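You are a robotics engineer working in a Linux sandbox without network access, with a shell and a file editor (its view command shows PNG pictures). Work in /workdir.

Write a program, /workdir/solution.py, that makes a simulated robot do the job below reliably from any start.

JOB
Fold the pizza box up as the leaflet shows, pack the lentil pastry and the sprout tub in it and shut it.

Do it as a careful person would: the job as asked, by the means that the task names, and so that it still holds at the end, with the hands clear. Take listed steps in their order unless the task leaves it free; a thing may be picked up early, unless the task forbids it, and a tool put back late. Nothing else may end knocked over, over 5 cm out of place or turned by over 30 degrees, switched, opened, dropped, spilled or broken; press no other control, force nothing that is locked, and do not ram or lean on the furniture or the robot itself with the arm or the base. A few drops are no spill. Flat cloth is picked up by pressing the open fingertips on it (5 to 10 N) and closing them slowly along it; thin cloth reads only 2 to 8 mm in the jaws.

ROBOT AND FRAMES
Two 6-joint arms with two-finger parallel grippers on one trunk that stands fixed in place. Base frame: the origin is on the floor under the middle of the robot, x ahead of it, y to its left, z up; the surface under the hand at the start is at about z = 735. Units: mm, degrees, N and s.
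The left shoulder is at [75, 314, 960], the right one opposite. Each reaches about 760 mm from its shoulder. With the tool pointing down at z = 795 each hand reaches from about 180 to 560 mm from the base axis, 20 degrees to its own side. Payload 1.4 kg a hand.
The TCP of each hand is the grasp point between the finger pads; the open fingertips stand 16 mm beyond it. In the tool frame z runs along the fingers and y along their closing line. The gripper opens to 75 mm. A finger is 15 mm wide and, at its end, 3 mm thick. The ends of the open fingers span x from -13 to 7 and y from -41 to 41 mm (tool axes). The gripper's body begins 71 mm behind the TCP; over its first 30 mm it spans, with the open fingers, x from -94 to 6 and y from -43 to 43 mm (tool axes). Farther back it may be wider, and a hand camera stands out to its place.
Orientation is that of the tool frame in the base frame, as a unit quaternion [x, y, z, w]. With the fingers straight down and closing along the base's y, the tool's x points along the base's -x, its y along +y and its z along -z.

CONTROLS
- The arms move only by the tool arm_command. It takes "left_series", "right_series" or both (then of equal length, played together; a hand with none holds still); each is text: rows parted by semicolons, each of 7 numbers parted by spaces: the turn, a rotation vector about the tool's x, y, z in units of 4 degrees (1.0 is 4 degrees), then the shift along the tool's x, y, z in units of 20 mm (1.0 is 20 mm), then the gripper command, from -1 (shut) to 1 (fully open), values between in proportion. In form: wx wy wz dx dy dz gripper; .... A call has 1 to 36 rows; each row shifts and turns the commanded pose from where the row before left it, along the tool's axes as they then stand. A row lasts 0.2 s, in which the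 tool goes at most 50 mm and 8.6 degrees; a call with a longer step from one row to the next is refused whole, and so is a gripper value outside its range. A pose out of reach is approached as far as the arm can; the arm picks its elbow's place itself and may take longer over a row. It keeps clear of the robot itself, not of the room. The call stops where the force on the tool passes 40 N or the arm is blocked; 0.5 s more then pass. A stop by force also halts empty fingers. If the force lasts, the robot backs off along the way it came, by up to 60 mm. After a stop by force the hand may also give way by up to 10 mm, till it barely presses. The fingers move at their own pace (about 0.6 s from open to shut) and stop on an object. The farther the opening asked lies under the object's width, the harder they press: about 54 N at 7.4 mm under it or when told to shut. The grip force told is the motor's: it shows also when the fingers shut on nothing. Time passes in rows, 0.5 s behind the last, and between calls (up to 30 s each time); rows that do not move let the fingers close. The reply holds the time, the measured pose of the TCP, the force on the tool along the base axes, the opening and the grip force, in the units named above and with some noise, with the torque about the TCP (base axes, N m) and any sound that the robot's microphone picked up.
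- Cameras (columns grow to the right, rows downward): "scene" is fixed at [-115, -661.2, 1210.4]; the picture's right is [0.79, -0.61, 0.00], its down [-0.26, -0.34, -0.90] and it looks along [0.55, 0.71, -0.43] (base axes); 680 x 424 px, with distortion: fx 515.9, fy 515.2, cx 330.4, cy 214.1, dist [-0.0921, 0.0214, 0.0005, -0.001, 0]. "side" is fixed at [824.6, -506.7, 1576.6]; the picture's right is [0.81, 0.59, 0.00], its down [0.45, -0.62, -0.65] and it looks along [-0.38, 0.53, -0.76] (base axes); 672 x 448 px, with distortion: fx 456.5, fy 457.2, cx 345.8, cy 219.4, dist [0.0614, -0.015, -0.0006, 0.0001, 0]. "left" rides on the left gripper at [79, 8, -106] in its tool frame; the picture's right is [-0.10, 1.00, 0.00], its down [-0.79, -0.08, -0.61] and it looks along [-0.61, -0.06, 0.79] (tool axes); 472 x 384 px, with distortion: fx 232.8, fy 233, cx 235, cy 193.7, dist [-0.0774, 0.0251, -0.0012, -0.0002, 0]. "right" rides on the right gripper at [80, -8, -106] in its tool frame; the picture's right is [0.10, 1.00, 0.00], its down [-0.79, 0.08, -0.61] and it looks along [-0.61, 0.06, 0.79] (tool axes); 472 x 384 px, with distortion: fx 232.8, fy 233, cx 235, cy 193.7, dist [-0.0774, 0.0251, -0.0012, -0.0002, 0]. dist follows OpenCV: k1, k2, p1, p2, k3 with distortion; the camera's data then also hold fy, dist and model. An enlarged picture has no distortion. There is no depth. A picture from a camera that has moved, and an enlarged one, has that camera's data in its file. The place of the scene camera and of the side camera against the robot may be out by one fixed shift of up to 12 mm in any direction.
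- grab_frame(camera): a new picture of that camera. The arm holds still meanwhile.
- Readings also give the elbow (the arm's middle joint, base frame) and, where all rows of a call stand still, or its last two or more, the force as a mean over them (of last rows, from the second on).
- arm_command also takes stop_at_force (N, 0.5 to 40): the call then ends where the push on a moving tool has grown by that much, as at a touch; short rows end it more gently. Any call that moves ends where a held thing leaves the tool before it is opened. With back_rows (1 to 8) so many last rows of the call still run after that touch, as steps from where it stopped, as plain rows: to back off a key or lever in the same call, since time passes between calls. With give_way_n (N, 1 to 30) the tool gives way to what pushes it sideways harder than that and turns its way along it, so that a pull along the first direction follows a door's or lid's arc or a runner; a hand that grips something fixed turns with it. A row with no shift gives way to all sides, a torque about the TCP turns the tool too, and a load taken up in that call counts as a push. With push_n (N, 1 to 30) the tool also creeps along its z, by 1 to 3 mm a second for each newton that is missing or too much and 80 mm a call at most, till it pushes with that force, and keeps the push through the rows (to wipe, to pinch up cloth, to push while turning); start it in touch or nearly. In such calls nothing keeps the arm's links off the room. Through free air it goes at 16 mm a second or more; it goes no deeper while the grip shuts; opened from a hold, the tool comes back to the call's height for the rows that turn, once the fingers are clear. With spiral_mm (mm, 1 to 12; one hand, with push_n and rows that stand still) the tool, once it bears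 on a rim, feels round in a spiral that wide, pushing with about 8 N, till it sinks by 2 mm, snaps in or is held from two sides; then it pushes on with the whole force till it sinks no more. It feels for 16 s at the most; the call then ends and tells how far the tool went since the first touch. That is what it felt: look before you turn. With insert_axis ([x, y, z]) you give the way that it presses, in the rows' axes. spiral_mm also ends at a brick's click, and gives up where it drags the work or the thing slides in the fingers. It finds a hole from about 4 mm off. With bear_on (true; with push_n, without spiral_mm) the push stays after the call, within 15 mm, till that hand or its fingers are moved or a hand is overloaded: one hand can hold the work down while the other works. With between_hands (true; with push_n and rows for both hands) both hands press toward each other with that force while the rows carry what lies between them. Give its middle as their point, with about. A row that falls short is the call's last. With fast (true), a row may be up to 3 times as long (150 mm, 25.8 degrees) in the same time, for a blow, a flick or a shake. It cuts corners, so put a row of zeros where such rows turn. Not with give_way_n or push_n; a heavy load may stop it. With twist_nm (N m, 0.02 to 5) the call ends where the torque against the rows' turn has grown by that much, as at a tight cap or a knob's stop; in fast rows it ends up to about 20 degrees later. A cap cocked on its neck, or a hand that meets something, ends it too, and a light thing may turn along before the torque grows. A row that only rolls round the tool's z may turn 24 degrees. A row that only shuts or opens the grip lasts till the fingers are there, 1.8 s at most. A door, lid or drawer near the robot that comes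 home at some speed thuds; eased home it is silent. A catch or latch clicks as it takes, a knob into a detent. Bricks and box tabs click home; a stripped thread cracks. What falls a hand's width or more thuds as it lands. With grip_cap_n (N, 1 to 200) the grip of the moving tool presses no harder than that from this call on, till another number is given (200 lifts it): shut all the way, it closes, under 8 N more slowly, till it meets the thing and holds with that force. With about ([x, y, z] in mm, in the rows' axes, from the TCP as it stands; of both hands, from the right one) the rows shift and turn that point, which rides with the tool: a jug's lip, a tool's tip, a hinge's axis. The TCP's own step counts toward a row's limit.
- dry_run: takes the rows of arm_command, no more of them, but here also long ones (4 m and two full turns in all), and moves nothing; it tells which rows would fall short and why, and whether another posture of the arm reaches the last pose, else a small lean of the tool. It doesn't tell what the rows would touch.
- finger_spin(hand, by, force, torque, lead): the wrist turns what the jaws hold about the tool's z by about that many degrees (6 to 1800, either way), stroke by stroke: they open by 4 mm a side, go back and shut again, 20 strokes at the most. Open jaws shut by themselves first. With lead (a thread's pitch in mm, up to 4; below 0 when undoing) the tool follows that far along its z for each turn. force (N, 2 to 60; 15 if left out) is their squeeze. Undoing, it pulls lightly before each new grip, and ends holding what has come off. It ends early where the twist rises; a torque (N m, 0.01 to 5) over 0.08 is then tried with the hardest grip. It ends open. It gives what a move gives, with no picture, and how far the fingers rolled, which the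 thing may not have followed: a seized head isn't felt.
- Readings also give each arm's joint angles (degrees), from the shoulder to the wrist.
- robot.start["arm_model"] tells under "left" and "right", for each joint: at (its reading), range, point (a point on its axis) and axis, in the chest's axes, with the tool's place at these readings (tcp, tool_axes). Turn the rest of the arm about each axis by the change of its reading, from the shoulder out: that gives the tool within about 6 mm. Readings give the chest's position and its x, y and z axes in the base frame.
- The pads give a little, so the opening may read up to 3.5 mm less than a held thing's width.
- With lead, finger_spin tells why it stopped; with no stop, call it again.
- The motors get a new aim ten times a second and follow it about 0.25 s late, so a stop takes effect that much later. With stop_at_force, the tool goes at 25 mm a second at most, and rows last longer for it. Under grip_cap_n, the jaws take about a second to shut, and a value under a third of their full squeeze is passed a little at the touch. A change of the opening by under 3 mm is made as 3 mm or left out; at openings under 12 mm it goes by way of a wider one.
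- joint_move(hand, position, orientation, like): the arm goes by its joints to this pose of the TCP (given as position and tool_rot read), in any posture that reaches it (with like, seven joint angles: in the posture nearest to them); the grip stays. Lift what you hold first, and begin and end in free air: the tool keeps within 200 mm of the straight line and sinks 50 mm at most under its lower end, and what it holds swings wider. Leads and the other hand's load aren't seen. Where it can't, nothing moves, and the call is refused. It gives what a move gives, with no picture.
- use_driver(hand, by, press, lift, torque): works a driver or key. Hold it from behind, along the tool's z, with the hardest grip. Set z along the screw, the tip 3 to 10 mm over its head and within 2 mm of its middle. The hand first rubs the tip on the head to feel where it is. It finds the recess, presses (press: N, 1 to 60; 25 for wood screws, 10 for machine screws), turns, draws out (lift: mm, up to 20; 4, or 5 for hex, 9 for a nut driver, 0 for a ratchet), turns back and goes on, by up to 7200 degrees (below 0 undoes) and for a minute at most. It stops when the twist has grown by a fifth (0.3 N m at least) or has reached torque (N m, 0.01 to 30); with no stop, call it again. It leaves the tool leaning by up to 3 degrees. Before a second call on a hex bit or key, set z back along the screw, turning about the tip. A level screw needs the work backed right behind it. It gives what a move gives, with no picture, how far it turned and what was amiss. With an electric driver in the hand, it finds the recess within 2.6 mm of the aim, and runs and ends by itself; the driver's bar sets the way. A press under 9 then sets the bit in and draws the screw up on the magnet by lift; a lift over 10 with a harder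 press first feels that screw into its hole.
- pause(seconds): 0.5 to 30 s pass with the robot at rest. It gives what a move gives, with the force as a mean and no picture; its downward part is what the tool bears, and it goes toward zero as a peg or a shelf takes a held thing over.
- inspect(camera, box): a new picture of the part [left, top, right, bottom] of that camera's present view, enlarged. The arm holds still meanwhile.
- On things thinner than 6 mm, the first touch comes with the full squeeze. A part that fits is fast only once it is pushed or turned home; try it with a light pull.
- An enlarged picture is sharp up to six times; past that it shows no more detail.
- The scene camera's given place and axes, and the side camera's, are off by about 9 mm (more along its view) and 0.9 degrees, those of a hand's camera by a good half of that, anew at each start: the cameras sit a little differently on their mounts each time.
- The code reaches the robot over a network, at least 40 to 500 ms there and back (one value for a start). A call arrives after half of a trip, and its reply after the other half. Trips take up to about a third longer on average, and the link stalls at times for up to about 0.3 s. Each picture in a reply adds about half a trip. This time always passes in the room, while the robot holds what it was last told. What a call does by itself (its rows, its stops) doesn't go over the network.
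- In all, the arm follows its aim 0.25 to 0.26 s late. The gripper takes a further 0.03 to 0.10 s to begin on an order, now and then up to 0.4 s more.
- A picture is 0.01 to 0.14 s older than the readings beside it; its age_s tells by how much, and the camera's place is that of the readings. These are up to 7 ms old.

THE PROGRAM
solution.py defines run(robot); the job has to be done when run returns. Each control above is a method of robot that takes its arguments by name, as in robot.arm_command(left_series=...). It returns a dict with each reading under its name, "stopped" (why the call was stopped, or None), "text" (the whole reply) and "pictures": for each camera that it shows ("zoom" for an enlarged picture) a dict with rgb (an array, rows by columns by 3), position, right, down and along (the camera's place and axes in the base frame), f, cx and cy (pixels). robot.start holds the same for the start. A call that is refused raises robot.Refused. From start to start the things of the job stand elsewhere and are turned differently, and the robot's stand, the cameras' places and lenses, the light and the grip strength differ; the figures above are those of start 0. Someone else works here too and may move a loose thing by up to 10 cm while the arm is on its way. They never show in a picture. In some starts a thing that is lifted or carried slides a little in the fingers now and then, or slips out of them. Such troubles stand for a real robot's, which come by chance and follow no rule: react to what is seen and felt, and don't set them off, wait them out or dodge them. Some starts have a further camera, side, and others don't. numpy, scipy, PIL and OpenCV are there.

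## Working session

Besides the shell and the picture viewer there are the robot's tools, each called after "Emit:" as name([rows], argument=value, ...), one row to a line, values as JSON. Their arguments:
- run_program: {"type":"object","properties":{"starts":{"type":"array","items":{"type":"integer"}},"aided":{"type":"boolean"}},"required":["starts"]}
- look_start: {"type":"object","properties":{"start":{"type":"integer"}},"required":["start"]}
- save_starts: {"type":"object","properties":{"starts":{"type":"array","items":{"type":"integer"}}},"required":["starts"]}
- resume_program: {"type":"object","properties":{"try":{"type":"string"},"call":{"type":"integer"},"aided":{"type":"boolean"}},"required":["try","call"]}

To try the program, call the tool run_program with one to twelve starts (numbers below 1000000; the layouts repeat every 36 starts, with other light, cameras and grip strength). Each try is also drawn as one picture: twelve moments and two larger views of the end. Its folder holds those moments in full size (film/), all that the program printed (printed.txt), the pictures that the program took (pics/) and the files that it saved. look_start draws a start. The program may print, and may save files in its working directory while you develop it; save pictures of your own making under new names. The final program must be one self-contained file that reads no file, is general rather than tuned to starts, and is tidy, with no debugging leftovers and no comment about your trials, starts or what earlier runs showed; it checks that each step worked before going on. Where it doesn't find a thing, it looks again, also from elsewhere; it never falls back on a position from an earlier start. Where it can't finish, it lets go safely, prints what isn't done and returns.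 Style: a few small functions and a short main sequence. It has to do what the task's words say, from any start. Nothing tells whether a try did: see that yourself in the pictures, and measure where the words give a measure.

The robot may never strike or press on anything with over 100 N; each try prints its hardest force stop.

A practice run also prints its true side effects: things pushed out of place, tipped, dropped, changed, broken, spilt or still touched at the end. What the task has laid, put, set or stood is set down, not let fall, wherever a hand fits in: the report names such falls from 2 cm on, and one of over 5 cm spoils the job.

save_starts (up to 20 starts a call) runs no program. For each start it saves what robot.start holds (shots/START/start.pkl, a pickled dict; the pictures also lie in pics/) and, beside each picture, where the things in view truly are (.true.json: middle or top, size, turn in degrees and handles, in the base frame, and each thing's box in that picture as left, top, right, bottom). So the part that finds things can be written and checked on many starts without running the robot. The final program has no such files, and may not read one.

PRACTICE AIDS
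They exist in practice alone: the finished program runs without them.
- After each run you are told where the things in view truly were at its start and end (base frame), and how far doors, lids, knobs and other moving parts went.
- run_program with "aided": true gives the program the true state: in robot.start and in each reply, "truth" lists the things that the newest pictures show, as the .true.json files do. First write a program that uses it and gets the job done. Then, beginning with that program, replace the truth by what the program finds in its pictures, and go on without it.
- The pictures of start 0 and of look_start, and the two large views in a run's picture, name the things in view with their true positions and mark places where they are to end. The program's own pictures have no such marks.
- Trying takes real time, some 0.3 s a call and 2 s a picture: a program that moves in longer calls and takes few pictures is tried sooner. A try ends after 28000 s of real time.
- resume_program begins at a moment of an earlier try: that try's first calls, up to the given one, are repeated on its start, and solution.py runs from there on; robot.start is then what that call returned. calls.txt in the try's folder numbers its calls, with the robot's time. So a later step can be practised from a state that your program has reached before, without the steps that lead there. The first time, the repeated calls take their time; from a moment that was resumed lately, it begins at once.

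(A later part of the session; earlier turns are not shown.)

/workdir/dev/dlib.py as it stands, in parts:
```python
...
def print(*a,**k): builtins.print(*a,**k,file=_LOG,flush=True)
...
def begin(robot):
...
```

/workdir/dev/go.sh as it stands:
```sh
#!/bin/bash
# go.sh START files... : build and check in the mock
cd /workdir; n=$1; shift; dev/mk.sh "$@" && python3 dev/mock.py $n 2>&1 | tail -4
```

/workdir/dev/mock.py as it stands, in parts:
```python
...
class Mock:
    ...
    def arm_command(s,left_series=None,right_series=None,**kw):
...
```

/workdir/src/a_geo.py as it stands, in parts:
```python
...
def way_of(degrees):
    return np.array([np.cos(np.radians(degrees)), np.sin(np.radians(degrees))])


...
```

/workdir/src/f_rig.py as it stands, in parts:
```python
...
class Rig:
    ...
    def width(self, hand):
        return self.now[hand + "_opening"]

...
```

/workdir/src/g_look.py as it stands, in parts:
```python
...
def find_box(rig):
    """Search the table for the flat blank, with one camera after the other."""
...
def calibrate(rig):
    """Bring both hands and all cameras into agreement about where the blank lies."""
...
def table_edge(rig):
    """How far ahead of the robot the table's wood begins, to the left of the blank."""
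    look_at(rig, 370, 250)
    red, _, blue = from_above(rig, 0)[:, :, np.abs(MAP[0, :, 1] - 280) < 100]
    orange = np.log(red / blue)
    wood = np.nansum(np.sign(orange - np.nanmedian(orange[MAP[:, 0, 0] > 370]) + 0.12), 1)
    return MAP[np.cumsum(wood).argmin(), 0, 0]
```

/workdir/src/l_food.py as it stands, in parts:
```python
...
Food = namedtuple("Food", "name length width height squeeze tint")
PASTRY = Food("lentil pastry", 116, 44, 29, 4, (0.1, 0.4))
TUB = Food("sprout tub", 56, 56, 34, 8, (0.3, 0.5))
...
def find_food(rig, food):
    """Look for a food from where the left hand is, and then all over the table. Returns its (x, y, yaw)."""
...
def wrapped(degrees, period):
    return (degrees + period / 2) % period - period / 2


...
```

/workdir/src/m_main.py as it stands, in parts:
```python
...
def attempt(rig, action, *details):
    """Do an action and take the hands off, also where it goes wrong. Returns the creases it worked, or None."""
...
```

Emit:
resume_program(try="092_start2785", call=647)

```text
start 2785: the program ran to its end; ended at 1812 s after 209 calls; force stops 0; side effects: lentil pie broken; picture: runs/098_start2785/film.png
truly, at the start (base frame, mm): pizza box middle [473.0, -244.0, 736.0], turned 174.0 degrees; lentil pastry middle [352.0, 35.0, 749.0], turned -63.0 degrees; pizza box inside top [473.0, -246.0, 738.0], turned 174.0 degrees; sprout tub middle [543.0, 70.0, 752.0], turned -60.0 degrees; pizza box right back ear middle [351.0, -347.0, 736.0], turned to 0.0 degrees (shut 90.0, open 0.0); pizza box right side middle [363.0, -233.0, 736.0], turned to 0.0 degrees (shut 90.0, open 0.0); pizza box back wall middle [461.0, -359.0, 736.0], turned to -0.0 degrees (shut 90.0, open 0.0); pizza box right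 lid wing middle [349.0, -462.0, 736.0], turned to 0.0 degrees (shut 90.0, open 0.0); pizza box lid middle [450.0, -469.0, 736.0], turned to 0.0 degrees (shut 90.0, open 0.0); pizza box left back ear middle [571.0, -370.0, 736.0], turned to 0.0 degrees (shut 90.0, open 0.0); pizza box right front ear middle [375.0, -116.0, 736.0], turned to -0.0 degrees (shut 90.0, open 0.0); pizza box left side middle [583.0, -256.0, 736.0], turned to 0.0 degrees (shut 90.0, open 0.0); pizza box front wall middle [485.0, -129.0, 736.0], turned to -0.0 degrees (shut 90.0, open 0.0); pizza box wall top middle [488.0, -102.0, 736.0], turned to -0.0 degrees (shut 90.0, open 0.0); pizza box left lid wing middle [549.0, -483.0, 736.0], turned to 0.0 degrees (shut 90.0, open 0.0); pizza box inner wall middle [491.0, -75.0, 736.0], turned to 0.0 degrees (shut 90.0, open 0.0)
truly, at the end (base frame, mm): pizza box middle [380.0, -51.0, 736.0], turned 180.0 degrees; lentil pastry middle [354.0, 237.0, 750.0], turned -87.0 degrees; pizza box inside top [380.0, -53.0, 738.0], turned 180.0 degrees; sprout tub middle [544.0, 215.0, 752.0], turned -46.0 degrees; pizza box lid flap middle [379.0, -317.0, 887.0], turned to 64.2 degrees (shut 90.0, open 0.0); pizza box right lid wing middle [298.0, -242.0, 834.0], turned to 90.6 degrees (shut 90.0, open 0.0); pizza box lid middle [379.0, -251.0, 817.0], turned to -0.3 degrees (shut 90.0, open 0.0); pizza box front wall middle [381.0, 41.0, 761.0], turned to 89.4 degrees (shut 90.0, open 0.0); pizza box left lid wing middle [461.0, -243.0, 834.0], turned to 90.3 degrees (shut 90.0, open 0.0); pizza box wall top middle [381.0, 38.0, 785.0], turned to 87.4 degrees (shut 90.0, open 0.0); pizza box inner wall middle [381.0, 34.0, 761.0], turned to 91.7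 degrees (shut 90.0, open 0.0); pizza box back wall middle [380.0, -162.0, 751.0], turned to 36.7 degrees (shut 90.0, open 0.0); pizza box right side middle [294.0, -51.0, 761.0], turned to 89.7 degrees (shut 90.0, open 0.0); pizza box right back ear middle [320.0, -139.0, 761.0], turned to 90.0 degrees (shut 90.0, open 0.0); pizza box left back ear middle [439.0, -139.0, 761.0], turned to 90.3 degrees (shut 90.0, open 0.0); pizza box left side middle [467.0, -51.0, 761.0], turned to 89.8 degrees (shut 90.0, open 0.0)
truly, parts that move: pizza box right back ear turns from 90 (shut) to 0 (open) degrees: 0 at the start, 0 to 90 on the way, 90 at the end; pizza box right side turns from 90 (shut) to 0 (open) degrees: 0 at the start, 0 to 89.7 on the way, 89.7 at the end; pizza box back wall turns from 90 (shut) to 0 (open) degrees: -0 at the start, -0 to 36.7 on the way, 36.7 at the end; pizza box right lid wing turns from 90 (shut) to 0 (open) degrees: 0 at the start, 0 to 90.6 on the way, 90.6 at the end; pizza box lid turns from 90 (shut) to 0 (open) degrees: 0 at the start, -0.3 to 0 on the way, -0.3 at the end; pizza box left back ear turns from 90 (shut) to 0 (open) degrees: 0 at the start, 0 to 90.3 on the way, 90.3 at the end; pizza box right front ear turns from 90 (shut) to 0 (open) degrees: -0 at the start, -0 to -0 on the way, -0 at the end; pizza box left side turns from 90 (shut) to 0 (open) degrees: 0 at the start, 0 to 89.8 on the way, 89.8 at the end
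49.9/1
44 44.1/1 44.1/4 44.1/4 44.1/4 44.1/4 44.1/0 44.1/1 44.1/3
43 43.2/3 42.6/7 42.6/7 42.9/3 42.9/4 42.9/4 42.9/3 42.9/4
42 41.8/3 41.8/8 42.0/3 41.8/2 41.8/7 42.0/6 41.8/6 41.8/0
41.5 39.7/8 41.2/3 41.2/3 41.2/9 41.5/6 41.5/1 41.5/2 41.8/3
41 40.9/1 40.9/1 40.9/5 40.9/10 41.2/4 41.2/4 40.6/3 40.6/4
40.5 40.3/3 40.3/0 40.6/6 40.3/5 40.3/1 40.3/4 40.3/6 40.6/7
40 38.3/13 38.3/9 38.3/12 39.7/9 39.7/14 40.0/3 40.0/9 40.0/5
39.5 39.1/14 39.4/9 39.4/9 39.7/8 39.4/3 39.4/2 39.7/5 37.7/9
39 38.9/11 38.9/4 39.1/5 38.9/4 38.9/1 39.1/6 38.9/6 38.9/2
41 40.9/0 40.9/0 40.9/2 40.9/0 40.9/1 40.9/2 40.9/0 40.9/2
38.5 38.0/11 38.3/6 38.3/9 38.6/7 38.6/8 38.3/4 38.3/7 38.3/7
38 36.5/11 36.5/13 36.5/11 37.7/8 37.7/5 38.0/11 38.0/11 38.0/5
41 40.9/1 40.9/1 40.9/1 40.9/0 40.9/0 40.9/1 40.9/0 40.9/0
```

```bash
cd /workdir; cat > solution.py <<'E'
import numpy as np
def run(robot):
    def g(w,n=4,**k):
        r=robot.arm_command(left_series=';'.join(['0 0 0 0 0 0 %f'%(2*w/75-1)]*n),**k)
        return r['left_opening'],r['left_grasp_force'],r['t']
    for cap in (1,2,3,4):
        t=g(66,grip_cap_n=200)[2]; a=g(46,1,grip_cap_n=cap); print('pace',cap,a[0],round(a[2]-t,2))
    g(66,grip_cap_n=200)
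    for cap,n in ((2,200),(2.5,150),(3,150)):
        out=[]
        for i in range(n):
            out.append(g(0,9,grip_cap_n=cap)[:2]); g(66,3,grip_cap_n=200)
        out=np.array(out)
        print(cap,np.percentile(out,[0,2,10,50,90,98,100],axis=0).round(1).T.tolist())
        print('  rest width',[round(float(np.median(o[:,0]+o[:,1]/1.3)),1) for o in np.array_split(out,10)], 'worst',[(int(i),*out[i].tolist()) for i in np.argsort(-out[:,1])[:4]])
E
```

```text
(no output)
```

Emit:
resume_program(try="092_start2785", call=647)

```text
start 2785: the program ran to its end; ended at 4674 s after 1009 calls; force stops 0; side effects: lentil pie broken; picture: runs/099_start2785/film.png
truly, at the start (base frame, mm): pizza box middle [473.0, -244.0, 736.0], turned 174.0 degrees; lentil pastry middle [352.0, 35.0, 749.0], turned -63.0 degrees; pizza box inside top [473.0, -246.0, 738.0], turned 174.0 degrees; sprout tub middle [543.0, 70.0, 752.0], turned -60.0 degrees; pizza box right back ear middle [351.0, -347.0, 736.0], turned to 0.0 degrees (shut 90.0, open 0.0); pizza box right side middle [363.0, -233.0, 736.0], turned to 0.0 degrees (shut 90.0, open 0.0); pizza box back wall middle [461.0, -359.0, 736.0], turned to -0.0 degrees (shut 90.0, open 0.0); pizza box right lid wing middle [349.0, -462.0, 736.0], turned to 0.0 degrees (shut 90.0, open 0.0); pizza box lid middle [450.0, -469.0, 736.0], turned to 0.0 degrees (shut 90.0, open 0.0); pizza box left back ear middle [571.0, -370.0, 736.0], turned to 0.0 degrees (shut 90.0, open 0.0); pizza box right front ear middle [375.0, -116.0, 736.0], turned to -0.0 degrees (shut 90.0, open 0.0); pizza box left side middle [583.0, -256.0, 736.0], turned to 0.0 degrees (shut 90.0, open 0.0); pizza box front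 wall middle [485.0, -129.0, 736.0], turned to -0.0 degrees (shut 90.0, open 0.0); pizza box wall top middle [488.0, -102.0, 736.0], turned to -0.0 degrees (shut 90.0, open 0.0); pizza box left lid wing middle [549.0, -483.0, 736.0], turned to 0.0 degrees (shut 90.0, open 0.0); pizza box inner wall middle [491.0, -75.0, 736.0], turned to 0.0 degrees (shut 90.0, open 0.0)
truly, at the end (base frame, mm): pizza box middle [380.0, -51.0, 736.0], turned 180.0 degrees; lentil pastry middle [374.0, 206.0, 750.0], turned -59.0 degrees; pizza box inside top [380.0, -53.0, 738.0], turned 180.0 degrees; sprout tub middle [544.0, 215.0, 752.0], turned -46.0 degrees; pizza box lid flap middle [379.0, -317.0, 887.0], turned to 64.2 degrees (shut 90.0, open 0.0); pizza box right lid wing middle [298.0, -242.0, 834.0], turned to 90.6 degrees (shut 90.0, open 0.0); pizza box lid middle [379.0, -251.0, 817.0], turned to -0.3 degrees (shut 90.0, open 0.0); pizza box front wall middle [381.0, 41.0, 761.0], turned to 89.4 degrees (shut 90.0, open 0.0); pizza box left lid wing middle [461.0, -243.0, 834.0], turned to 90.3 degrees (shut 90.0, open 0.0); pizza box wall top middle [381.0, 38.0, 785.0], turned to 87.4 degrees (shut 90.0, open 0.0); pizza box inner wall middle [381.0, 34.0, 761.0], turned to 91.7 degrees (shut 90.0, open 0.0); pizza box back wall middle [380.0, -162.0, 751.0], turned to 36.7 degrees (shut 90.0, open 0.0); pizza box right side middle [294.0, -51.0, 761.0], turned to 89.7 degrees (shut 90.0, open 0.0); pizza box right back ear middle [320.0, -139.0, 761.0], turned to 90.0 degrees (shut 90.0, open 0.0); pizza box left back ear middle [439.0, -139.0, 761.0], turned to 90.3 degrees (shut 90.0, open 0.0); pizza box left side middle [467.0, -51.0, 761.0], turned to 89.8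 degrees (shut 90.0, open 0.0)
truly, parts that move: pizza box right back ear turns from 90 (shut) to 0 (open) degrees: 0 at the start, 0 to 90 on the way, 90 at the end; pizza box right side turns from 90 (shut) to 0 (open) degrees: 0 at the start, 0 to 89.7 on the way, 89.7 at the end; pizza box back wall turns from 90 (shut) to 0 (open) degrees: -0 at the start, -0 to 36.7 on the way, 36.7 at the end; pizza box right lid wing turns from 90 (shut) to 0 (open) degrees: 0 at the start, 0 to 90.6 on the way, 90.6 at the end; pizza box lid turns from 90 (shut) to 0 (open) degrees: 0 at the start, -0.3 to 0 on the way, -0.3 at the end; pizza box left back ear turns from 90 (shut) to 0 (open) degrees: 0 at the start, 0 to 90.3 on the way, 90.3 at the end; pizza box right front ear turns from 90 (shut) to 0 (open) degrees: -0 at the start, -0 to -0 on the way, -0 at the end; pizza box left side turns from 90 (shut) to 0 (open) degrees: 0 at the start, 0 to 89.8 on the way, 89.8 at the end
pace 1 44.1 2.2
pace 2 44.1 2.7
pace 3 44.9 2.4
pace 4 45.2 2.2
2 [[34.5, 36.0, 37.1, 37.7, 38.6, 39.7, 40.9], [1.3, 1.7, 2.4, 3.2, 4.0, 4.9, 5.8]]
  rest width [40.1, 40.4, 40.2, 40.2, 40.4, 40.4, 40.6, 40.5, 40.5, 39.4] worst [(178, 34.5, 5.8), (99, 36.0, 5.5), (188, 35.1, 5.4), (173, 36.5, 5.3)]
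2.5 [[30.2, 30.7, 31.3, 32.8, 36.5, 37.7, 38.3], [1.2, 1.3, 2.2, 4.9, 15.6, 20.2, 22.7]]
  rest width [38.4, 37.2, 38.3, 37.7, 38.2, 37.6, 37.4, 37.6, 36.4, 36.4] worst [(27, 32.5, 22.7), (43, 31.9, 21.6), (35, 32.2, 21.0), (92, 31.6, 20.2)]
3 [[29.6, 29.9, 30.4, 32.2, 34.5, 35.7, 36.5], [1.7, 1.9, 2.9, 5.0, 7.5, 20.3, 20.8]]
  rest width [37.0, 36.9, 37.1, 36.7, 36.8, 36.7, 36.3, 36.6, 36.2, 36.0] worst [(84, 29.9, 20.8), (122, 29.9, 20.7), (95, 30.7, 20.4), (46, 31.0, 20.3)]
```

```bash
cd /workdir; sed -i 's/PASTRY = Food("lentil pastry", 116, 44, 29, 4,/PASTRY = Food("lentil pastry", 116, 44, 29, 2,/' src/l_food.py; grep -n "^PASTRY" src/l_food.py
cat > dev/y2.py <<'E'

def _follow(rig,food,place,grip,lee,up=0,_old=follow_food):
    global spot_food
    keep=spot_food; got=[]
    def sf(rig,food,up=0): got.append(keep(rig,food,up)); return got[-1]
    spot_food=sf
    try: return _old(rig,food,place,grip,lee,up)
    finally:
        spot_food=keep; q,p=got[-1]; d=p-place; d[2]=wrapped(d[2],180); w=way_of(p[2])[:2] if food is PASTRY else np.array([1,0])
        if lee==12 and food is PASTRY: print('  F','%.0f/%.0f'%(rig.width('left'),10*rig.now['left_grasp_force']),'q%.0f'%(q*100),fmt([d[:2]@w,d[1]*w[0]-d[0]*w[1],d[2]]))
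follow_food=_follow
def run(robot):
    rig=begin(robot); rng=np.random.default_rng(int(abs(robot.start['left_position'][0])*10))
    find_box(rig); calibrate(rig); rig.edge=table_edge(rig); attempt(rig,clear_way)
    for k in range(6):
        for food in (PASTRY,):
            p=find_food(rig,food); goal=(p[0]+rng.uniform(-10,10),p[1]+rng.uniform(0,8),p[2]+rng.uniform(-30,30))
            attempt(rig,move_food,food,p,goal,0,WALL+14+food.length/4)
    print('DONE')
E
dev/go.sh 0 dev/y2.py
```

```text
6:PASTRY = Food("lentil pastry", 116, 44, 29, 2, (0.1, 0.4))
mock ok 113 calls 180 s {}
```

Emit:
run_program(starts=[20,21,22,23,24,25,26,27], aided=true)

```text
start 20: the program ran to its end; ended at 286 s after 207 calls; force stops 0; side effects: none; picture: runs/100_start20/film.png
truly, at the start (base frame, mm): pizza box middle [457.0, -226.0, 736.0], turned 178.0 degrees; lentil pastry middle [359.0, 34.0, 749.0], turned -112.0 degrees; pizza box inside top [457.0, -228.0, 738.0], turned 178.0 degrees; sprout tub middle [544.0, 46.0, 752.0], turned -75.0 degrees; pizza box right side middle [346.0, -222.0, 736.0], turned to 0.0 degrees (shut 90.0, open 0.0); pizza box right front ear middle [351.0, -104.0, 736.0], turned to -0.0 degrees (shut 90.0, open 0.0); pizza box right back ear middle [342.0, -337.0, 736.0], turned to 0.0 degrees (shut 90.0, open 0.0); pizza box front wall middle [461.0, -110.0, 736.0], turned to -0.0 degrees (shut 90.0, open 0.0); pizza box back wall middle [453.0, -342.0, 736.0], turned to -0.0 degrees (shut 90.0, open 0.0); pizza box wall top middle [462.0, -83.0, 736.0], turned to -0.0 degrees (shut 90.0, open 0.0); pizza box inner wall middle [463.0, -56.0, 736.0], turned to 0.0 degrees (shut 90.0, open 0.0); pizza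 box left side middle [567.0, -230.0, 736.0], turned to 0.0 degrees (shut 90.0, open 0.0); pizza box right lid wing middle [348.0, -451.0, 736.0], turned to 0.0 degrees (shut 90.0, open 0.0); pizza box left front ear middle [572.0, -113.0, 736.0], turned to -0.0 degrees (shut 90.0, open 0.0); pizza box left back ear middle [563.0, -345.0, 736.0], turned to 0.0 degrees (shut 90.0, open 0.0); pizza box lid middle [448.0, -452.0, 736.0], turned to 0.0 degrees (shut 90.0, open 0.0)
truly, at the end (base frame, mm): pizza box middle [457.0, -226.0, 736.0], turned 178.0 degrees; lentil pastry middle [368.0, 276.0, 750.0], turned 28.0 degrees; pizza box inside top [457.0, -228.0, 738.0], turned 178.0 degrees; sprout tub middle [541.0, 221.0, 752.0], turned -57.0 degrees; pizza box right back ear middle [342.0, -337.0, 736.0], turned to 0.0 degrees (shut 90.0, open 0.0); pizza box back wall middle [453.0, -342.0, 736.0], turned to -0.0 degrees (shut 90.0, open 0.0); pizza box right lid wing middle [348.0, -451.0, 736.0], turned to 0.0 degrees (shut 90.0, open 0.0); pizza box lid middle [448.0, -452.0, 736.0], turned to 0.0 degrees (shut 90.0, open 0.0); pizza box right side middle [346.0, -222.0, 736.0], turned to 0.0 degrees (shut 90.0, open 0.0); pizza box left back ear middle [563.0, -345.0, 736.0], turned to 0.0 degrees (shut 90.0, open 0.0); pizza box left lid wing middle [549.0, -459.0, 736.0], turned to 0.0 degrees (shut 90.0, open 0.0); pizza box lid flap middle [445.0, -558.0, 736.0], turned to 0.0 degrees (shut 90.0, open 0.0); pizza box left side middle [567.0, -230.0, 736.0], turned to 0.0 degrees (shut 90.0, open 0.0); pizza box right front ear middle [351.0, -104.0, 736.0], turned to -0.0 degrees (shut 90.0, open 0.0); pizza box front wall middle [461.0, -110.0,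 736.0], turned to -0.0 degrees (shut 90.0, open 0.0); pizza box inner wall middle [463.0, -56.0, 736.0], turned to 0.0 degrees (shut 90.0, open 0.0)
truly, parts that move: pizza box right side turns from 90 (shut) to 0 (open) degrees: 0 at the start, 0 to 0 on the way, 0 at the end; pizza box right front ear turns from 90 (shut) to 0 (open) degrees: -0 at the start, -0 to -0 on the way, -0 at the end; pizza box right back ear turns from 90 (shut) to 0 (open) degrees: 0 at the start, 0 to 0 on the way, 0 at the end; pizza box front wall turns from 90 (shut) to 0 (open) degrees: -0 at the start, -0 to -0 on the way, -0 at the end; pizza box back wall turns from 90 (shut) to 0 (open) degrees: -0 at the start, -0 to -0 on the way, -0 at the end; pizza box wall top turns from 90 (shut) to 0 (open) degrees: -0 at the start, -0 to -0 on the way, -0 at the end; pizza box inner wall turns from 90 (shut) to 0 (open) degrees: 0 at the start, 0 to 0 on the way, 0 at the end; pizza box left side turns from 90 (shut) to 0 (open) degrees: 0 at the start, 0 to 0 on the way, 0 at the end

start 21: the program ran to its end; ended at 242 s after 155 calls; force stops 0; side effects: none; picture: runs/100_start21/film.png
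truly, at the start (base frame, mm): pizza box middle [474.0, -83.0, 736.0], turned 160.0 degrees; lentil pastry middle [417.0, 220.0, 749.0], turned -96.0 degrees; pizza box inside top [473.0, -84.0, 738.0], turned 160.0 degrees; sprout tub middle [547.0, 221.0, 752.0], turned -89.0 degrees; pizza box lid flap middle [362.0, -395.0, 736.0], turned to 0.0 degrees (shut 90.0, open 0.0); pizza box right front ear middle [410.0, 65.0, 736.0], turned to -0.0 degrees (shut 90.0, open 0.0); pizza box right lid wing middle [302.0, -265.0, 736.0], turned to 0.0 degrees (shut 90.0, open 0.0); pizza box inner wall middle [531.0, 78.0, 736.0], turned to 0.0 degrees (shut 90.0, open 0.0); pizza box lid middle [398.0, -296.0, 736.0], turned to 0.0 degrees (shut 90.0, open 0.0); pizza box wall top middle [522.0, 52.0, 736.0], turned to -0.0 degrees (shut 90.0, open 0.0); pizza box front wall middle [513.0, 26.0, 736.0], turned to -0.0 degrees (shut 90.0, open 0.0); pizza box left lid wing middle [492.0, -333.0, 736.0], turned to 0.0 degrees (shut 90.0, open 0.0); pizza box right side middle [370.0, -45.0, 736.0], turned to 0.0 degrees (shut 90.0, open 0.0); pizza box right back ear middle [331.0, -154.0, 736.0], turned to 0.0 degrees (shut 90.0, open 0.0); pizza box back wall middle [435.0, -192.0, 736.0], turned to -0.0 degrees (shut 90.0, open 0.0); pizza box left front ear middle [618.0, -9.0, 736.0], turned to -0.0 degrees (shut 90.0, open 0.0)
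truly, at the end (base frame, mm): pizza box middle [474.0, -83.0, 736.0], turned 160.0 degrees; lentil pastry middle [432.0, 263.0, 750.0], turned -84.0 degrees; pizza box inside top [473.0, -84.0, 738.0], turned 160.0 degrees; sprout tub middle [547.0, 221.0, 752.0], turned -89.0 degrees; pizza box right front ear middle [410.0, 65.0, 736.0], turned to -0.0 degrees (shut 90.0, open 0.0); pizza box inner wall middle [531.0, 78.0, 736.0], turned to 0.0 degrees (shut 90.0, open 0.0); pizza box wall top middle [522.0, 52.0, 736.0], turned to -0.0 degrees (shut 90.0, open 0.0); pizza box lid middle [398.0, -296.0, 736.0], turned to 0.0 degrees (shut 90.0, open 0.0); pizza box lid flap middle [362.0, -395.0, 736.0], turned to 0.0 degrees (shut 90.0, open 0.0); pizza box front wall middle [513.0, 26.0, 736.0], turned to -0.0 degrees (shut 90.0, open 0.0); pizza box right lid wing middle [302.0, -265.0, 736.0], turned to 0.0 degrees (shut 90.0, open 0.0); pizza box left lid wing middle [492.0, -333.0, 736.0], turned to 0.0 degrees (shut 90.0, open 0.0); pizza box back wall middle [435.0, -192.0, 736.0], turned to -0.0 degrees (shut 90.0, open 0.0); pizza box right back ear middle [331.0, -154.0, 736.0], turned to 0.0 degrees (shut 90.0, open 0.0); pizza box left back ear middle [539.0, -228.0, 736.0], turned to 0.0 degrees (shut 90.0, open 0.0); pizza box right side middle [370.0, -45.0, 736.0], turned to 0.0 degrees (shut 90.0, open 0.0)
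truly, parts that move: pizza box lid flap turns from 90 (shut) to 0 (open) degrees: 0 at the start, 0 to 0 on the way, 0 at the end; pizza box right front ear turns from 90 (shut) to 0 (open) degrees: -0 at the start, -0 to -0 on the way, -0 at the end; pizza box right lid wing turns from 90 (shut) to 0 (open) degrees: 0 at the start, 0 to 0 on the way, 0 at the end; pizza box inner wall turns from 90 (shut) to 0 (open) degrees: 0 at the start, 0 to 0 on the way, 0 at the end; pizza box lid turns from 90 (shut) to 0 (open) degrees: 0 at the start, 0 to 0 on the way, 0 at the end; pizza box wall top turns from 90 (shut) to 0 (open) degrees: -0 at the start, -0 to -0 on the way, -0 at the end; pizza box front wall turns from 90 (shut) to 0 (open) degrees: -0 at the start, -0 to -0 on the way, -0 at the end; pizza box left lid wing turns from 90 (shut) to 0 (open) degrees: 0 at the start, 0 to 0 on the way, 0 at the end

start 22: the program ran to its end; ended at 325 s after 193 calls; force stops 0; side effects: none; picture: runs/100_start22/film.png
truly, at the start (base frame, mm): pizza box middle [409.0, -186.0, 736.0], turned 177.0 degrees; lentil pastry middle [306.0, 124.0, 749.0], turned -59.0 degrees; pizza box inside top [409.0, -188.0, 738.0], turned 177.0 degrees; sprout tub middle [458.0, 75.0, 752.0], turned -63.0 degrees; pizza box right side middle [299.0, -181.0, 736.0], turned to 0.0 degrees (shut 90.0, open 0.0); pizza box front wall middle [415.0, -71.0, 736.0], turned to -0.0 degrees (shut 90.0, open 0.0); pizza box right front ear middle [305.0, -63.0, 736.0], turned to -0.0 degrees (shut 90.0, open 0.0); pizza box inner wall middle [418.0, -17.0, 736.0], turned to 0.0 degrees (shut 90.0, open 0.0); pizza box wall top middle [417.0, -43.0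, 736.0], turned to -0.0 degrees (shut 90.0, open 0.0); pizza box back wall middle [403.0, -302.0, 736.0], turned to -0.0 degrees (shut 90.0, open 0.0); pizza box right back ear middle [293.0, -296.0, 736.0], turned to 0.0 degrees (shut 90.0, open 0.0); pizza box left side middle [520.0, -192.0, 736.0], turned to 0.0 degrees (shut 90.0, open 0.0); pizza box left front ear middle [526.0, -75.0, 736.0], turned to -0.0 degrees (shut 90.0, open 0.0); pizza box left back ear middle [514.0, -307.0, 736.0], turned to 0.0 degrees (shut 90.0, open 0.0); pizza box lid middle [398.0, -412.0, 736.0], turned to 0.0 degrees (shut 90.0, open 0.0); pizza box right lid wing middle [297.0, -410.0, 736.0], turned to 0.0 degrees (shut 90.0, open 0.0)
truly, at the end (base frame, mm): pizza box middle [409.0, -186.0, 736.0], turned 177.0 degrees; lentil pastry middle [304.0, 268.0, 750.0], turned -76.0 degrees; pizza box inside top [409.0, -188.0, 738.0], turned 177.0 degrees; sprout tub middle [458.0, 212.0, 752.0], turned -46.0 degrees; pizza box back wall middle [403.0, -302.0, 736.0], turned to -0.0 degrees (shut 90.0, open 0.0); pizza box lid middle [398.0, -412.0, 736.0], turned to 0.0 degrees (shut 90.0, open 0.0); pizza box right back ear middle [293.0, -296.0, 736.0], turned to 0.0 degrees (shut 90.0, open 0.0); pizza box right lid wing middle [297.0, -410.0, 736.0], turned to 0.0 degrees (shut 90.0, open 0.0); pizza box left lid wing middle [498.0, -421.0, 736.0], turned to 0.0 degrees (shut 90.0, open 0.0); pizza box left back ear middle [514.0, -307.0, 736.0], turned to 0.0 degrees (shut 90.0, open 0.0); pizza box lid flap middle [392.0, -518.0, 736.0], turned to 0.0 degrees (shut 90.0, open 0.0); pizza box right side middle [299.0, -181.0, 736.0], turned to 0.0 degrees (shut 90.0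, open 0.0); pizza box left side middle [520.0, -192.0, 736.0], turned to 0.0 degrees (shut 90.0, open 0.0); pizza box inner wall middle [418.0, -17.0, 736.0], turned to 0.0 degrees (shut 90.0, open 0.0); pizza box right front ear middle [305.0, -63.0, 736.0], turned to -0.0 degrees (shut 90.0, open 0.0); pizza box wall top middle [417.0, -43.0, 736.0], turned to -0.0 degrees (shut 90.0, open 0.0)
truly, parts that move: pizza box right side turns from 90 (shut) to 0 (open) degrees: 0 at the start, 0 to 0 on the way, 0 at the end; pizza box front wall turns from 90 (shut) to 0 (open) degrees: -0 at the start, -0 to -0 on the way, -0 at the end; pizza box right front ear turns from 90 (shut) to 0 (open) degrees: -0 at the start, -0 to -0 on the way, -0 at the end; pizza box inner wall turns from 90 (shut) to 0 (open) degrees: 0 at the start, 0 to 0 on the way, 0 at the end; pizza box wall top turns from 90 (shut) to 0 (open) degrees: -0 at the start, -0 to -0 on the way, -0 at the end; pizza box back wall turns from 90 (shut) to 0 (open) degrees: -0 at the start, -0 to -0 on the way, -0 at the end; pizza box right back ear turns from 90 (shut) to 0 (open) degrees: 0 at the start, 0 to 0 on the way, 0 at the end; pizza box left side turns from 90 (shut) to 0 (open) degrees: 0 at the start, 0 to 0 on the way, 0 at the end

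start 23: the program ran to its end; ended at 292 s after 224 calls; force stops 0; side effects: none; picture: runs/100_start23/film.png
truly, at the start (base frame, mm): pizza box middle [477.0, -187.0, 736.0], turned -178.0 degrees; lentil pastry middle [409.0, 91.0, 749.0], turned -97.0 degrees; pizza box inside top [478.0, -189.0, 738.0], turned -178.0 degrees; sprout tub middle [557.0, 119.0, 752.0], turned -87.0 degrees; pizza box right side middle [367.0, -190.0, 736.0], turned to 0.0 degrees (shut 90.0, open 0.0); pizza box right front ear middle [364.0, -73.0, 736.0], turned to -0.0 degrees (shut 90.0, open 0.0); pizza box inner wall middle [473.0, -17.0, 736.0], turned to 0.0 degrees (shut 90.0, open 0.0); pizza box wall top middle [474.0, -44.0, 736.0], turned to -0.0 degrees (shut 90.0, open 0.0); pizza box right back ear middle [370.0, -306.0, 736.0], turned to 0.0 degrees (shut 90.0, open 0.0); pizza box front wall middle [474.0, -72.0, 736.0], turned to -0.0 degrees (shut 90.0, open 0.0); pizza box back wall middle [481.0, -303.0, 736.0], turned to -0.0 degrees (shut 90.0, open 0.0); pizza box left front ear middle [585.0, -67.0, 736.0], turned to -0.0 degrees (shut 90.0, open 0.0); pizza box right lid wing middle [383.0, -419.0, 736.0], turned to 0.0 degrees (shut 90.0, open 0.0); pizza box left side middle [588.0, -184.0, 736.0], turned to 0.0 degrees (shut 90.0, open 0.0); pizza box lid middle [484.0, -414.0, 736.0], turned to 0.0 degrees (shut 90.0, open 0.0); pizza box left back ear middle [591.0, -300.0, 736.0], turned to 0.0 degrees (shut 90.0, open 0.0)
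truly, at the end (base frame, mm): pizza box middle [477.0, -187.0, 736.0], turned -178.0 degrees; lentil pastry middle [433.0, 282.0, 750.0], turned -109.0 degrees; pizza box inside top [478.0, -189.0, 738.0], turned -178.0 degrees; sprout tub middle [546.0, 217.0, 752.0], turned -76.0 degrees; pizza box right back ear middle [370.0, -306.0, 736.0], turned to 0.0 degrees (shut 90.0, open 0.0); pizza box right lid wing middle [383.0, -419.0, 736.0], turned to 0.0 degrees (shut 90.0, open 0.0); pizza box back wall middle [481.0, -303.0, 736.0], turned to -0.0 degrees (shut 90.0, open 0.0); pizza box lid middle [484.0, -414.0, 736.0], turned to 0.0 degrees (shut 90.0, open 0.0); pizza box right side middle [367.0, -190.0, 736.0], turned to 0.0 degrees (shut 90.0, open 0.0); pizza box inner wall middle [473.0, -17.0, 736.0], turned to 0.0 degrees (shut 90.0, open 0.0); pizza box lid flap middle [486.0, -519.0, 736.0], turned to 0.0 degrees (shut 90.0, open 0.0); pizza box left lid wing middle [584.0, -414.0, 736.0], turned to 0.0 degrees (shut 90.0, open 0.0); pizza box left back ear middle [591.0, -300.0, 736.0], turned to 0.0 degrees (shut 90.0, open 0.0); pizza box wall top middle [474.0, -44.0, 736.0], turned to -0.0 degrees (shut 90.0, open 0.0); pizza box left side middle [588.0, -184.0, 736.0], turned to 0.0 degrees (shut 90.0, open 0.0); pizza box front wall middle [474.0, -72.0, 736.0], turned to -0.0 degrees (shut 90.0, open 0.0)
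truly, parts that move: pizza box right side turns from 90 (shut) to 0 (open) degrees: 0 at the start, 0 to 0 on the way, 0 at the end; pizza box right front ear turns from 90 (shut) to 0 (open) degrees: -0 at the start, -0 to -0 on the way, -0 at the end; pizza box inner wall turns from 90 (shut) to 0 (open) degrees: 0 at the start, 0 to 0 on the way, 0 at the end; pizza box wall top turns from 90 (shut) to 0 (open) degrees: -0 at the start, -0 to -0 on the way, -0 at the end; pizza box right back ear turns from 90 (shut) to 0 (open) degrees: 0 at the start, 0 to 0 on the way, 0 at the end; pizza box front wall turns from 90 (shut) to 0 (open) degrees: -0 at the start, -0 to -0 on the way, -0 at the end; pizza box back wall turns from 90 (shut) to 0 (open) degrees: -0 at the start, -0 to -0 on the way, -0 at the end; pizza box left front ear turns from 90 (shut) to 0 (open) degrees: -0 at the start, -0 to -0 on the way, -0 at the end

start 24: the program ran to its end; ended at 294 s after 198 calls; force stops 0; side effects: none; picture: runs/100_start24/film.png
truly, at the start (base frame, mm): pizza box middle [463.0, -129.0, 736.0], turned 162.0 degrees; lentil pastry middle [360.0, 138.0, 749.0], turned -117.0 degrees; pizza box inside top [462.0, -130.0, 738.0], turned 162.0 degrees; sprout tub middle [531.0, 177.0, 752.0], turned -98.0 degrees; pizza box lid flap middle [359.0, -444.0, 736.0], turned to 0.0 degrees (shut 90.0, open 0.0); pizza box right lid wing middle [295.0, -315.0, 736.0], turned to 0.0 degrees (shut 90.0, open 0.0); pizza box lid middle [392.0, -344.0, 736.0], turned to 0.0 degrees (shut 90.0, open 0.0); pizza box left lid wing middle [487.0, -378.0, 736.0], turned to 0.0 degrees (shut 90.0, open 0.0); pizza box right back ear middle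 [322.0, -204.0, 736.0], turned to 0.0 degrees (shut 90.0, open 0.0); pizza box back wall middle [427.0, -239.0, 736.0], turned to -0.0 degrees (shut 90.0, open 0.0); pizza box left back ear middle [532.0, -273.0, 736.0], turned to 0.0 degrees (shut 90.0, open 0.0); pizza box right side middle [358.0, -94.0, 736.0], turned to 0.0 degrees (shut 90.0, open 0.0)
truly, at the end (base frame, mm): pizza box middle [463.0, -129.0, 736.0], turned 162.0 degrees; lentil pastry middle [355.0, 287.0, 750.0], turned 42.0 degrees; pizza box inside top [462.0, -130.0, 738.0], turned 162.0 degrees; sprout tub middle [531.0, 214.0, 752.0], turned -93.0 degrees; pizza box lid middle [392.0, -344.0, 736.0], turned to 0.0 degrees (shut 90.0, open 0.0); pizza box right lid wing middle [295.0, -315.0, 736.0], turned to 0.0 degrees (shut 90.0, open 0.0); pizza box back wall middle [427.0, -239.0, 736.0], turned to -0.0 degrees (shut 90.0, open 0.0); pizza box lid flap middle [359.0, -444.0, 736.0], turned to 0.0 degrees (shut 90.0, open 0.0); pizza box left lid wing middle [487.0, -378.0, 736.0], turned to 0.0 degrees (shut 90.0, open 0.0); pizza box right back ear middle [322.0, -204.0, 736.0], turned to 0.0 degrees (shut 90.0, open 0.0); pizza box right front ear middle [394.0, 17.0, 736.0], turned to -0.0 degrees (shut 90.0, open 0.0); pizza box left back ear middle [532.0, -273.0, 736.0], turned to 0.0 degrees (shut 90.0, open 0.0); pizza box inner wall middle [516.0, 33.0, 736.0], turned to 0.0 degrees (shut 90.0, open 0.0); pizza box wall top middle [507.0, 7.0, 736.0], turned to -0.0 degrees (shut 90.0, open 0.0); pizza box right side middle [358.0, -94.0, 736.0], turned to 0.0 degrees (shut 90.0, open 0.0); pizza box front wall middle [499.0, -19.0, 736.0], turned to -0.0 degrees (shut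 90.0, open 0.0)
truly, parts that move: pizza box lid flap turns from 90 (shut) to 0 (open) degrees: 0 at the start, 0 to 0 on the way, 0 at the end; pizza box right lid wing turns from 90 (shut) to 0 (open) degrees: 0 at the start, 0 to 0 on the way, 0 at the end; pizza box lid turns from 90 (shut) to 0 (open) degrees: 0 at the start, 0 to 0 on the way, 0 at the end; pizza box left lid wing turns from 90 (shut) to 0 (open) degrees: 0 at the start, 0 to 0 on the way, 0 at the end; pizza box right back ear turns from 90 (shut) to 0 (open) degrees: 0 at the start, 0 to 0 on the way, 0 at the end; pizza box back wall turns from 90 (shut) to 0 (open) degrees: -0 at the start, -0 to -0 on the way, -0 at the end; pizza box left back ear turns from 90 (shut) to 0 (open) degrees: 0 at the start, 0 to 0 on the way, 0 at the end; pizza box right side turns from 90 (shut) to 0 (open) degrees: 0 at the start, 0 to 0 on the way, 0 at the end

start 25: the program ran to its end; ended at 281 s after 187 calls; force stops 0; side effects: none; picture: runs/100_start25/film.png
truly, at the start (base frame, mm): pizza box middle [452.0, -132.0, 736.0], turned -178.0 degrees; lentil pastry middle [371.0, 158.0, 749.0], turned -90.0 degrees; pizza box inside top [452.0, -133.0, 738.0], turned -178.0 degrees; sprout tub middle [511.0, 155.0, 752.0], turned -105.0 degrees; pizza box inner wall middle [445.0, 38.0, 736.0], turned to 0.0 degrees (shut 90.0, open 0.0); pizza box wall top middle [446.0, 12.0, 736.0], turned to -0.0 degrees (shut 90.0, open 0.0); pizza box right front ear middle [336.0, -19.0, 736.0], turned to -0.0 degrees (shut 90.0, open 0.0); pizza box front wall middle [447.0, -16.0, 736.0], turned to -0.0 degrees (shut 90.0, open 0.0); pizza box right side middle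 [341.0, -136.0, 736.0], turned to 0.0 degrees (shut 90.0, open 0.0); pizza box left front ear middle [557.0, -10.0, 736.0], turned to -0.0 degrees (shut 90.0, open 0.0); pizza box right back ear middle [346.0, -251.0, 736.0], turned to 0.0 degrees (shut 90.0, open 0.0); pizza box back wall middle [457.0, -247.0, 736.0], turned to -0.0 degrees (shut 90.0, open 0.0); pizza box left side middle [562.0, -127.0, 736.0], turned to 0.0 degrees (shut 90.0, open 0.0); pizza box right lid wing middle [361.0, -365.0, 736.0], turned to 0.0 degrees (shut 90.0, open 0.0); pizza box lid middle [461.0, -358.0, 736.0], turned to 0.0 degrees (shut 90.0, open 0.0)
truly, at the end (base frame, mm): pizza box middle [452.0, -132.0, 736.0], turned -178.0 degrees; lentil pastry middle [371.0, 284.0, 750.0], turned 46.0 degrees; pizza box inside top [452.0, -133.0, 738.0], turned -178.0 degrees; sprout tub middle [512.0, 205.0, 752.0], turned -99.0 degrees; pizza box right lid wing middle [361.0, -365.0, 736.0], turned to 0.0 degrees (shut 90.0, open 0.0); pizza box lid middle [461.0, -358.0, 736.0], turned to 0.0 degrees (shut 90.0, open 0.0); pizza box right back ear middle [346.0, -251.0, 736.0], turned to 0.0 degrees (shut 90.0, open 0.0); pizza box inner wall middle [445.0, 38.0, 736.0], turned to 0.0 degrees (shut 90.0, open 0.0); pizza box back wall middle [457.0, -247.0, 736.0], turned to -0.0 degrees (shut 90.0, open 0.0); pizza box lid flap middle [466.0, -463.0, 736.0], turned to 0.0 degrees (shut 90.0, open 0.0); pizza box wall top middle [446.0, 12.0, 736.0], turned to -0.0 degrees (shut 90.0, open 0.0); pizza box left lid wing middle [562.0, -357.0, 736.0], turned to 0.0 degrees (shut 90.0, open 0.0); pizza box right front ear middle [336.0, -19.0, 736.0], turned to -0.0 degrees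 (shut 90.0, open 0.0); pizza box front wall middle [447.0, -16.0, 736.0], turned to -0.0 degrees (shut 90.0, open 0.0); pizza box right side middle [341.0, -136.0, 736.0], turned to 0.0 degrees (shut 90.0, open 0.0); pizza box left back ear middle [567.0, -242.0, 736.0], turned to 0.0 degrees (shut 90.0, open 0.0)
truly, parts that move: pizza box inner wall turns from 90 (shut) to 0 (open) degrees: 0 at the start, 0 to 0 on the way, 0 at the end; pizza box wall top turns from 90 (shut) to 0 (open) degrees: -0 at the start, -0 to -0 on the way, -0 at the end; pizza box right front ear turns from 90 (shut) to 0 (open) degrees: -0 at the start, -0 to -0 on the way, -0 at the end; pizza box front wall turns from 90 (shut) to 0 (open) degrees: -0 at the start, -0 to -0 on the way, -0 at the end; pizza box right side turns from 90 (shut) to 0 (open) degrees: 0 at the start, 0 to 0 on the way, 0 at the end; pizza box left front ear turns from 90 (shut) to 0 (open) degrees: -0 at the start, -0 to -0 on the way, -0 at the end; pizza box right back ear turns from 90 (shut) to 0 (open) degrees: 0 at the start, 0 to 0 on the way, 0 at the end; pizza box back wall turns from 90 (shut) to 0 (open) degrees: -0 at the start, -0 to -0 on the way, -0 at the end

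start 26: the program ran to its end; ended at 280 s after 214 calls; force stops 0; side effects: none; picture: runs/100_start26/film.png
truly, at the start (base frame, mm): pizza box middle [457.0, -185.0, 736.0], turned -174.0 degrees; lentil pastry middle [350.0, 91.0, 749.0], turned -101.0 degrees; pizza box inside top [457.0, -187.0, 738.0], turned -174.0 degrees; sprout tub middle [520.0, 124.0, 752.0], turned -91.0 degrees; pizza box right front ear middle [335.0, -80.0, 736.0], turned to -0.0 degrees (shut 90.0, open 0.0); pizza box right side middle [347.0, -197.0, 736.0], turned to 0.0 degrees (shut 90.0, open 0.0); pizza box inner wall middle [439.0, -16.0, 736.0], turned to 0.0 degrees (shut 90.0, open 0.0); pizza box wall top middle [442.0, -43.0, 736.0], turned to -0.0 degrees (shut 90.0, open 0.0); pizza box front wall middle [445.0, -70.0, 736.0], turned to -0.0 degrees (shut 90.0, open 0.0); pizza box right back ear middle [359.0, -312.0, 736.0], turned to 0.0 degrees (shut 90.0, open 0.0); pizza box back wall middle [469.0, -300.0, 736.0], turned to -0.0 degrees (shut 90.0, open 0.0); pizza box left front ear middle [554.0, -57.0, 736.0], turned to -0.0 degrees (shut 90.0, open 0.0); pizza box left side middle [567.0, -174.0, 736.0], turned to 0.0 degrees (shut 90.0, open 0.0); pizza box right lid wing middle [381.0, -424.0, 736.0], turned to 0.0 degrees (shut 90.0, open 0.0); pizza box left back ear middle [579.0, -288.0, 736.0], turned to 0.0 degrees (shut 90.0, open 0.0); pizza box lid middle [481.0, -410.0, 736.0], turned to 0.0 degrees (shut 90.0, open 0.0)
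truly, at the end (base frame, mm): pizza box middle [457.0, -185.0, 736.0], turned -174.0 degrees; lentil pastry middle [348.0, 272.0, 750.0], turned 24.0 degrees; pizza box inside top [457.0, -187.0, 738.0], turned -174.0 degrees; sprout tub middle [518.0, 207.0, 752.0], turned -81.0 degrees; pizza box right back ear middle [359.0, -312.0, 736.0], turned to 0.0 degrees (shut 90.0, open 0.0); pizza box right lid wing middle [381.0, -424.0, 736.0], turned to 0.0 degrees (shut 90.0, open 0.0); pizza box back wall middle [469.0, -300.0, 736.0], turned to -0.0 degrees (shut 90.0, open 0.0); pizza box lid middle [481.0, -410.0, 736.0], turned to 0.0 degrees (shut 90.0, open 0.0); pizza box right side middle [347.0, -197.0, 736.0], turned to 0.0 degrees (shut 90.0, open 0.0); pizza box inner wall middle [439.0, -16.0, 736.0], turned to 0.0 degrees (shut 90.0, open 0.0); pizza box lid flap middle [492.0, -516.0, 736.0], turned to 0.0 degrees (shut 90.0, open 0.0); pizza box left lid wing middle [581.0, -403.0, 736.0], turned to 0.0 degrees (shut 90.0, open 0.0); pizza box left back ear middle [579.0, -288.0, 736.0], turned to 0.0 degrees (shut 90.0, open 0.0); pizza box wall top middle [442.0, -43.0, 736.0], turned to -0.0 degrees (shut 90.0, open 0.0); pizza box left side middle [567.0, -174.0, 736.0], turned to 0.0 degrees (shut 90.0, open 0.0); pizza box right front ear middle [335.0, -80.0, 736.0], turned to -0.0 degrees (shut 90.0, open 0.0)
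truly, parts that move: pizza box right front ear turns from 90 (shut) to 0 (open) degrees: -0 at the start, -0 to -0 on the way, -0 at the end; pizza box right side turns from 90 (shut) to 0 (open) degrees: 0 at the start, 0 to 0 on the way, 0 at the end; pizza box inner wall turns from 90 (shut) to 0 (open) degrees: 0 at the start, 0 to 0 on the way, 0 at the end; pizza box wall top turns from 90 (shut) to 0 (open) degrees: -0 at the start, -0 to -0 on the way, -0 at the end; pizza box front wall turns from 90 (shut) to 0 (open) degrees: -0 at the start, -0 to -0 on the way, -0 at the end; pizza box right back ear turns from 90 (shut) to 0 (open) degrees: 0 at the start, 0 to 0 on the way, 0 at the end; pizza box back wall turns from 90 (shut) to 0 (open) degrees: -0 at the start, -0 to -0 on the way, -0 at the end; pizza box left front ear turns from 90 (shut) to 0 (open) degrees: -0 at the start, -0 to -0 on the way, -0 at the end

start 27: the program ran to its end; ended at 208 s after 152 calls; force stops 0; side effects: none; picture: runs/100_start27/film.png
truly, at the start (base frame, mm): pizza box middle [489.0, -32.0, 736.0], turned -178.0 degrees; lentil pastry middle [365.0, 288.0, 749.0], turned -81.0 degrees; pizza box inside top [489.0, -33.0, 738.0], turned -178.0 degrees; sprout tub middle [501.0, 264.0, 752.0], turned -81.0 degrees; pizza box inner wall middle [483.0, 138.0, 736.0], turned to 0.0 degrees (shut 90.0, open 0.0); pizza box right front ear middle [374.0, 82.0, 736.0], turned to -0.0 degrees (shut 90.0, open 0.0); pizza box wall top middle [484.0, 111.0, 736.0], turned to -0.0 degrees (shut 90.0, open 0.0); pizza box right lid wing middle [395.0, -264.0, 736.0], turned to 0.0 degrees (shut 90.0, open 0.0); pizza box front wall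 middle [485.0, 84.0, 736.0], turned to -0.0 degrees (shut 90.0, open 0.0); pizza box lid flap middle [499.0, -364.0, 736.0], turned to 0.0 degrees (shut 90.0, open 0.0); pizza box lid middle [496.0, -258.0, 736.0], turned to 0.0 degrees (shut 90.0, open 0.0); pizza box left front ear middle [595.0, 89.0, 736.0], turned to -0.0 degrees (shut 90.0, open 0.0); pizza box right back ear middle [382.0, -150.0, 736.0], turned to 0.0 degrees (shut 90.0, open 0.0); pizza box right side middle [378.0, -35.0, 736.0], turned to 0.0 degrees (shut 90.0, open 0.0); pizza box back wall middle [492.0, -147.0, 736.0], turned to -0.0 degrees (shut 90.0, open 0.0); pizza box left lid wing middle [596.0, -258.0, 736.0], turned to 0.0 degrees (shut 90.0, open 0.0)
truly, at the end (base frame, mm): pizza box middle [489.0, -32.0, 736.0], turned -178.0 degrees; lentil pastry middle [369.0, 332.0, 749.0], turned 59.0 degrees; pizza box inside top [489.0, -33.0, 738.0], turned -178.0 degrees; sprout tub middle [501.0, 264.0, 752.0], turned -81.0 degrees; pizza box inner wall middle [483.0, 138.0, 736.0], turned to 0.0 degrees (shut 90.0, open 0.0); pizza box wall top middle [484.0, 111.0, 736.0], turned to -0.0 degrees (shut 90.0, open 0.0); pizza box right front ear middle [374.0, 82.0, 736.0], turned to -0.0 degrees (shut 90.0, open 0.0); pizza box right lid wing middle [395.0, -264.0, 736.0], turned to 0.0 degrees (shut 90.0, open 0.0); pizza box front wall middle [485.0, 84.0, 736.0], turned to -0.0 degrees (shut 90.0, open 0.0); pizza box lid flap middle [499.0, -364.0, 736.0], turned to 0.0 degrees (shut 90.0, open 0.0); pizza box lid middle [496.0, -258.0, 736.0], turned to 0.0 degrees (shut 90.0, open 0.0); pizza box right back ear middle [382.0, -150.0, 736.0], turned to 0.0 degrees (shut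 90.0, open 0.0); pizza box back wall middle [492.0, -147.0, 736.0], turned to -0.0 degrees (shut 90.0, open 0.0); pizza box left front ear middle [595.0, 89.0, 736.0], turned to -0.0 degrees (shut 90.0, open 0.0); pizza box left lid wing middle [596.0, -258.0, 736.0], turned to 0.0 degrees (shut 90.0, open 0.0); pizza box right side middle [378.0, -35.0, 736.0], turned to 0.0 degrees (shut 90.0, open 0.0)
truly, parts that move: pizza box inner wall turns from 90 (shut) to 0 (open) degrees: 0 at the start, 0 to 0 on the way, 0 at the end; pizza box right front ear turns from 90 (shut) to 0 (open) degrees: -0 at the start, -0 to -0 on the way, -0 at the end; pizza box wall top turns from 90 (shut) to 0 (open) degrees: -0 at the start, -0 to -0 on the way, -0 at the end; pizza box right lid wing turns from 90 (shut) to 0 (open) degrees: 0 at the start, 0 to 0 on the way, 0 at the end; pizza box front wall turns from 90 (shut) to 0 (open) degrees: -0 at the start, -0 to -0 on the way, -0 at the end; pizza box lid flap turns from 90 (shut) to 0 (open) degrees: 0 at the start, 0 to 0 on the way, 0 at the end; pizza box lid turns from 90 (shut) to 0 (open) degrees: 0 at the start, 0 to 0 on the way, 0 at the end; pizza box left front ear turns from 90 (shut) to 0 (open) degrees: -0 at the start, -0 to -0 on the way, -0 at the end
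```

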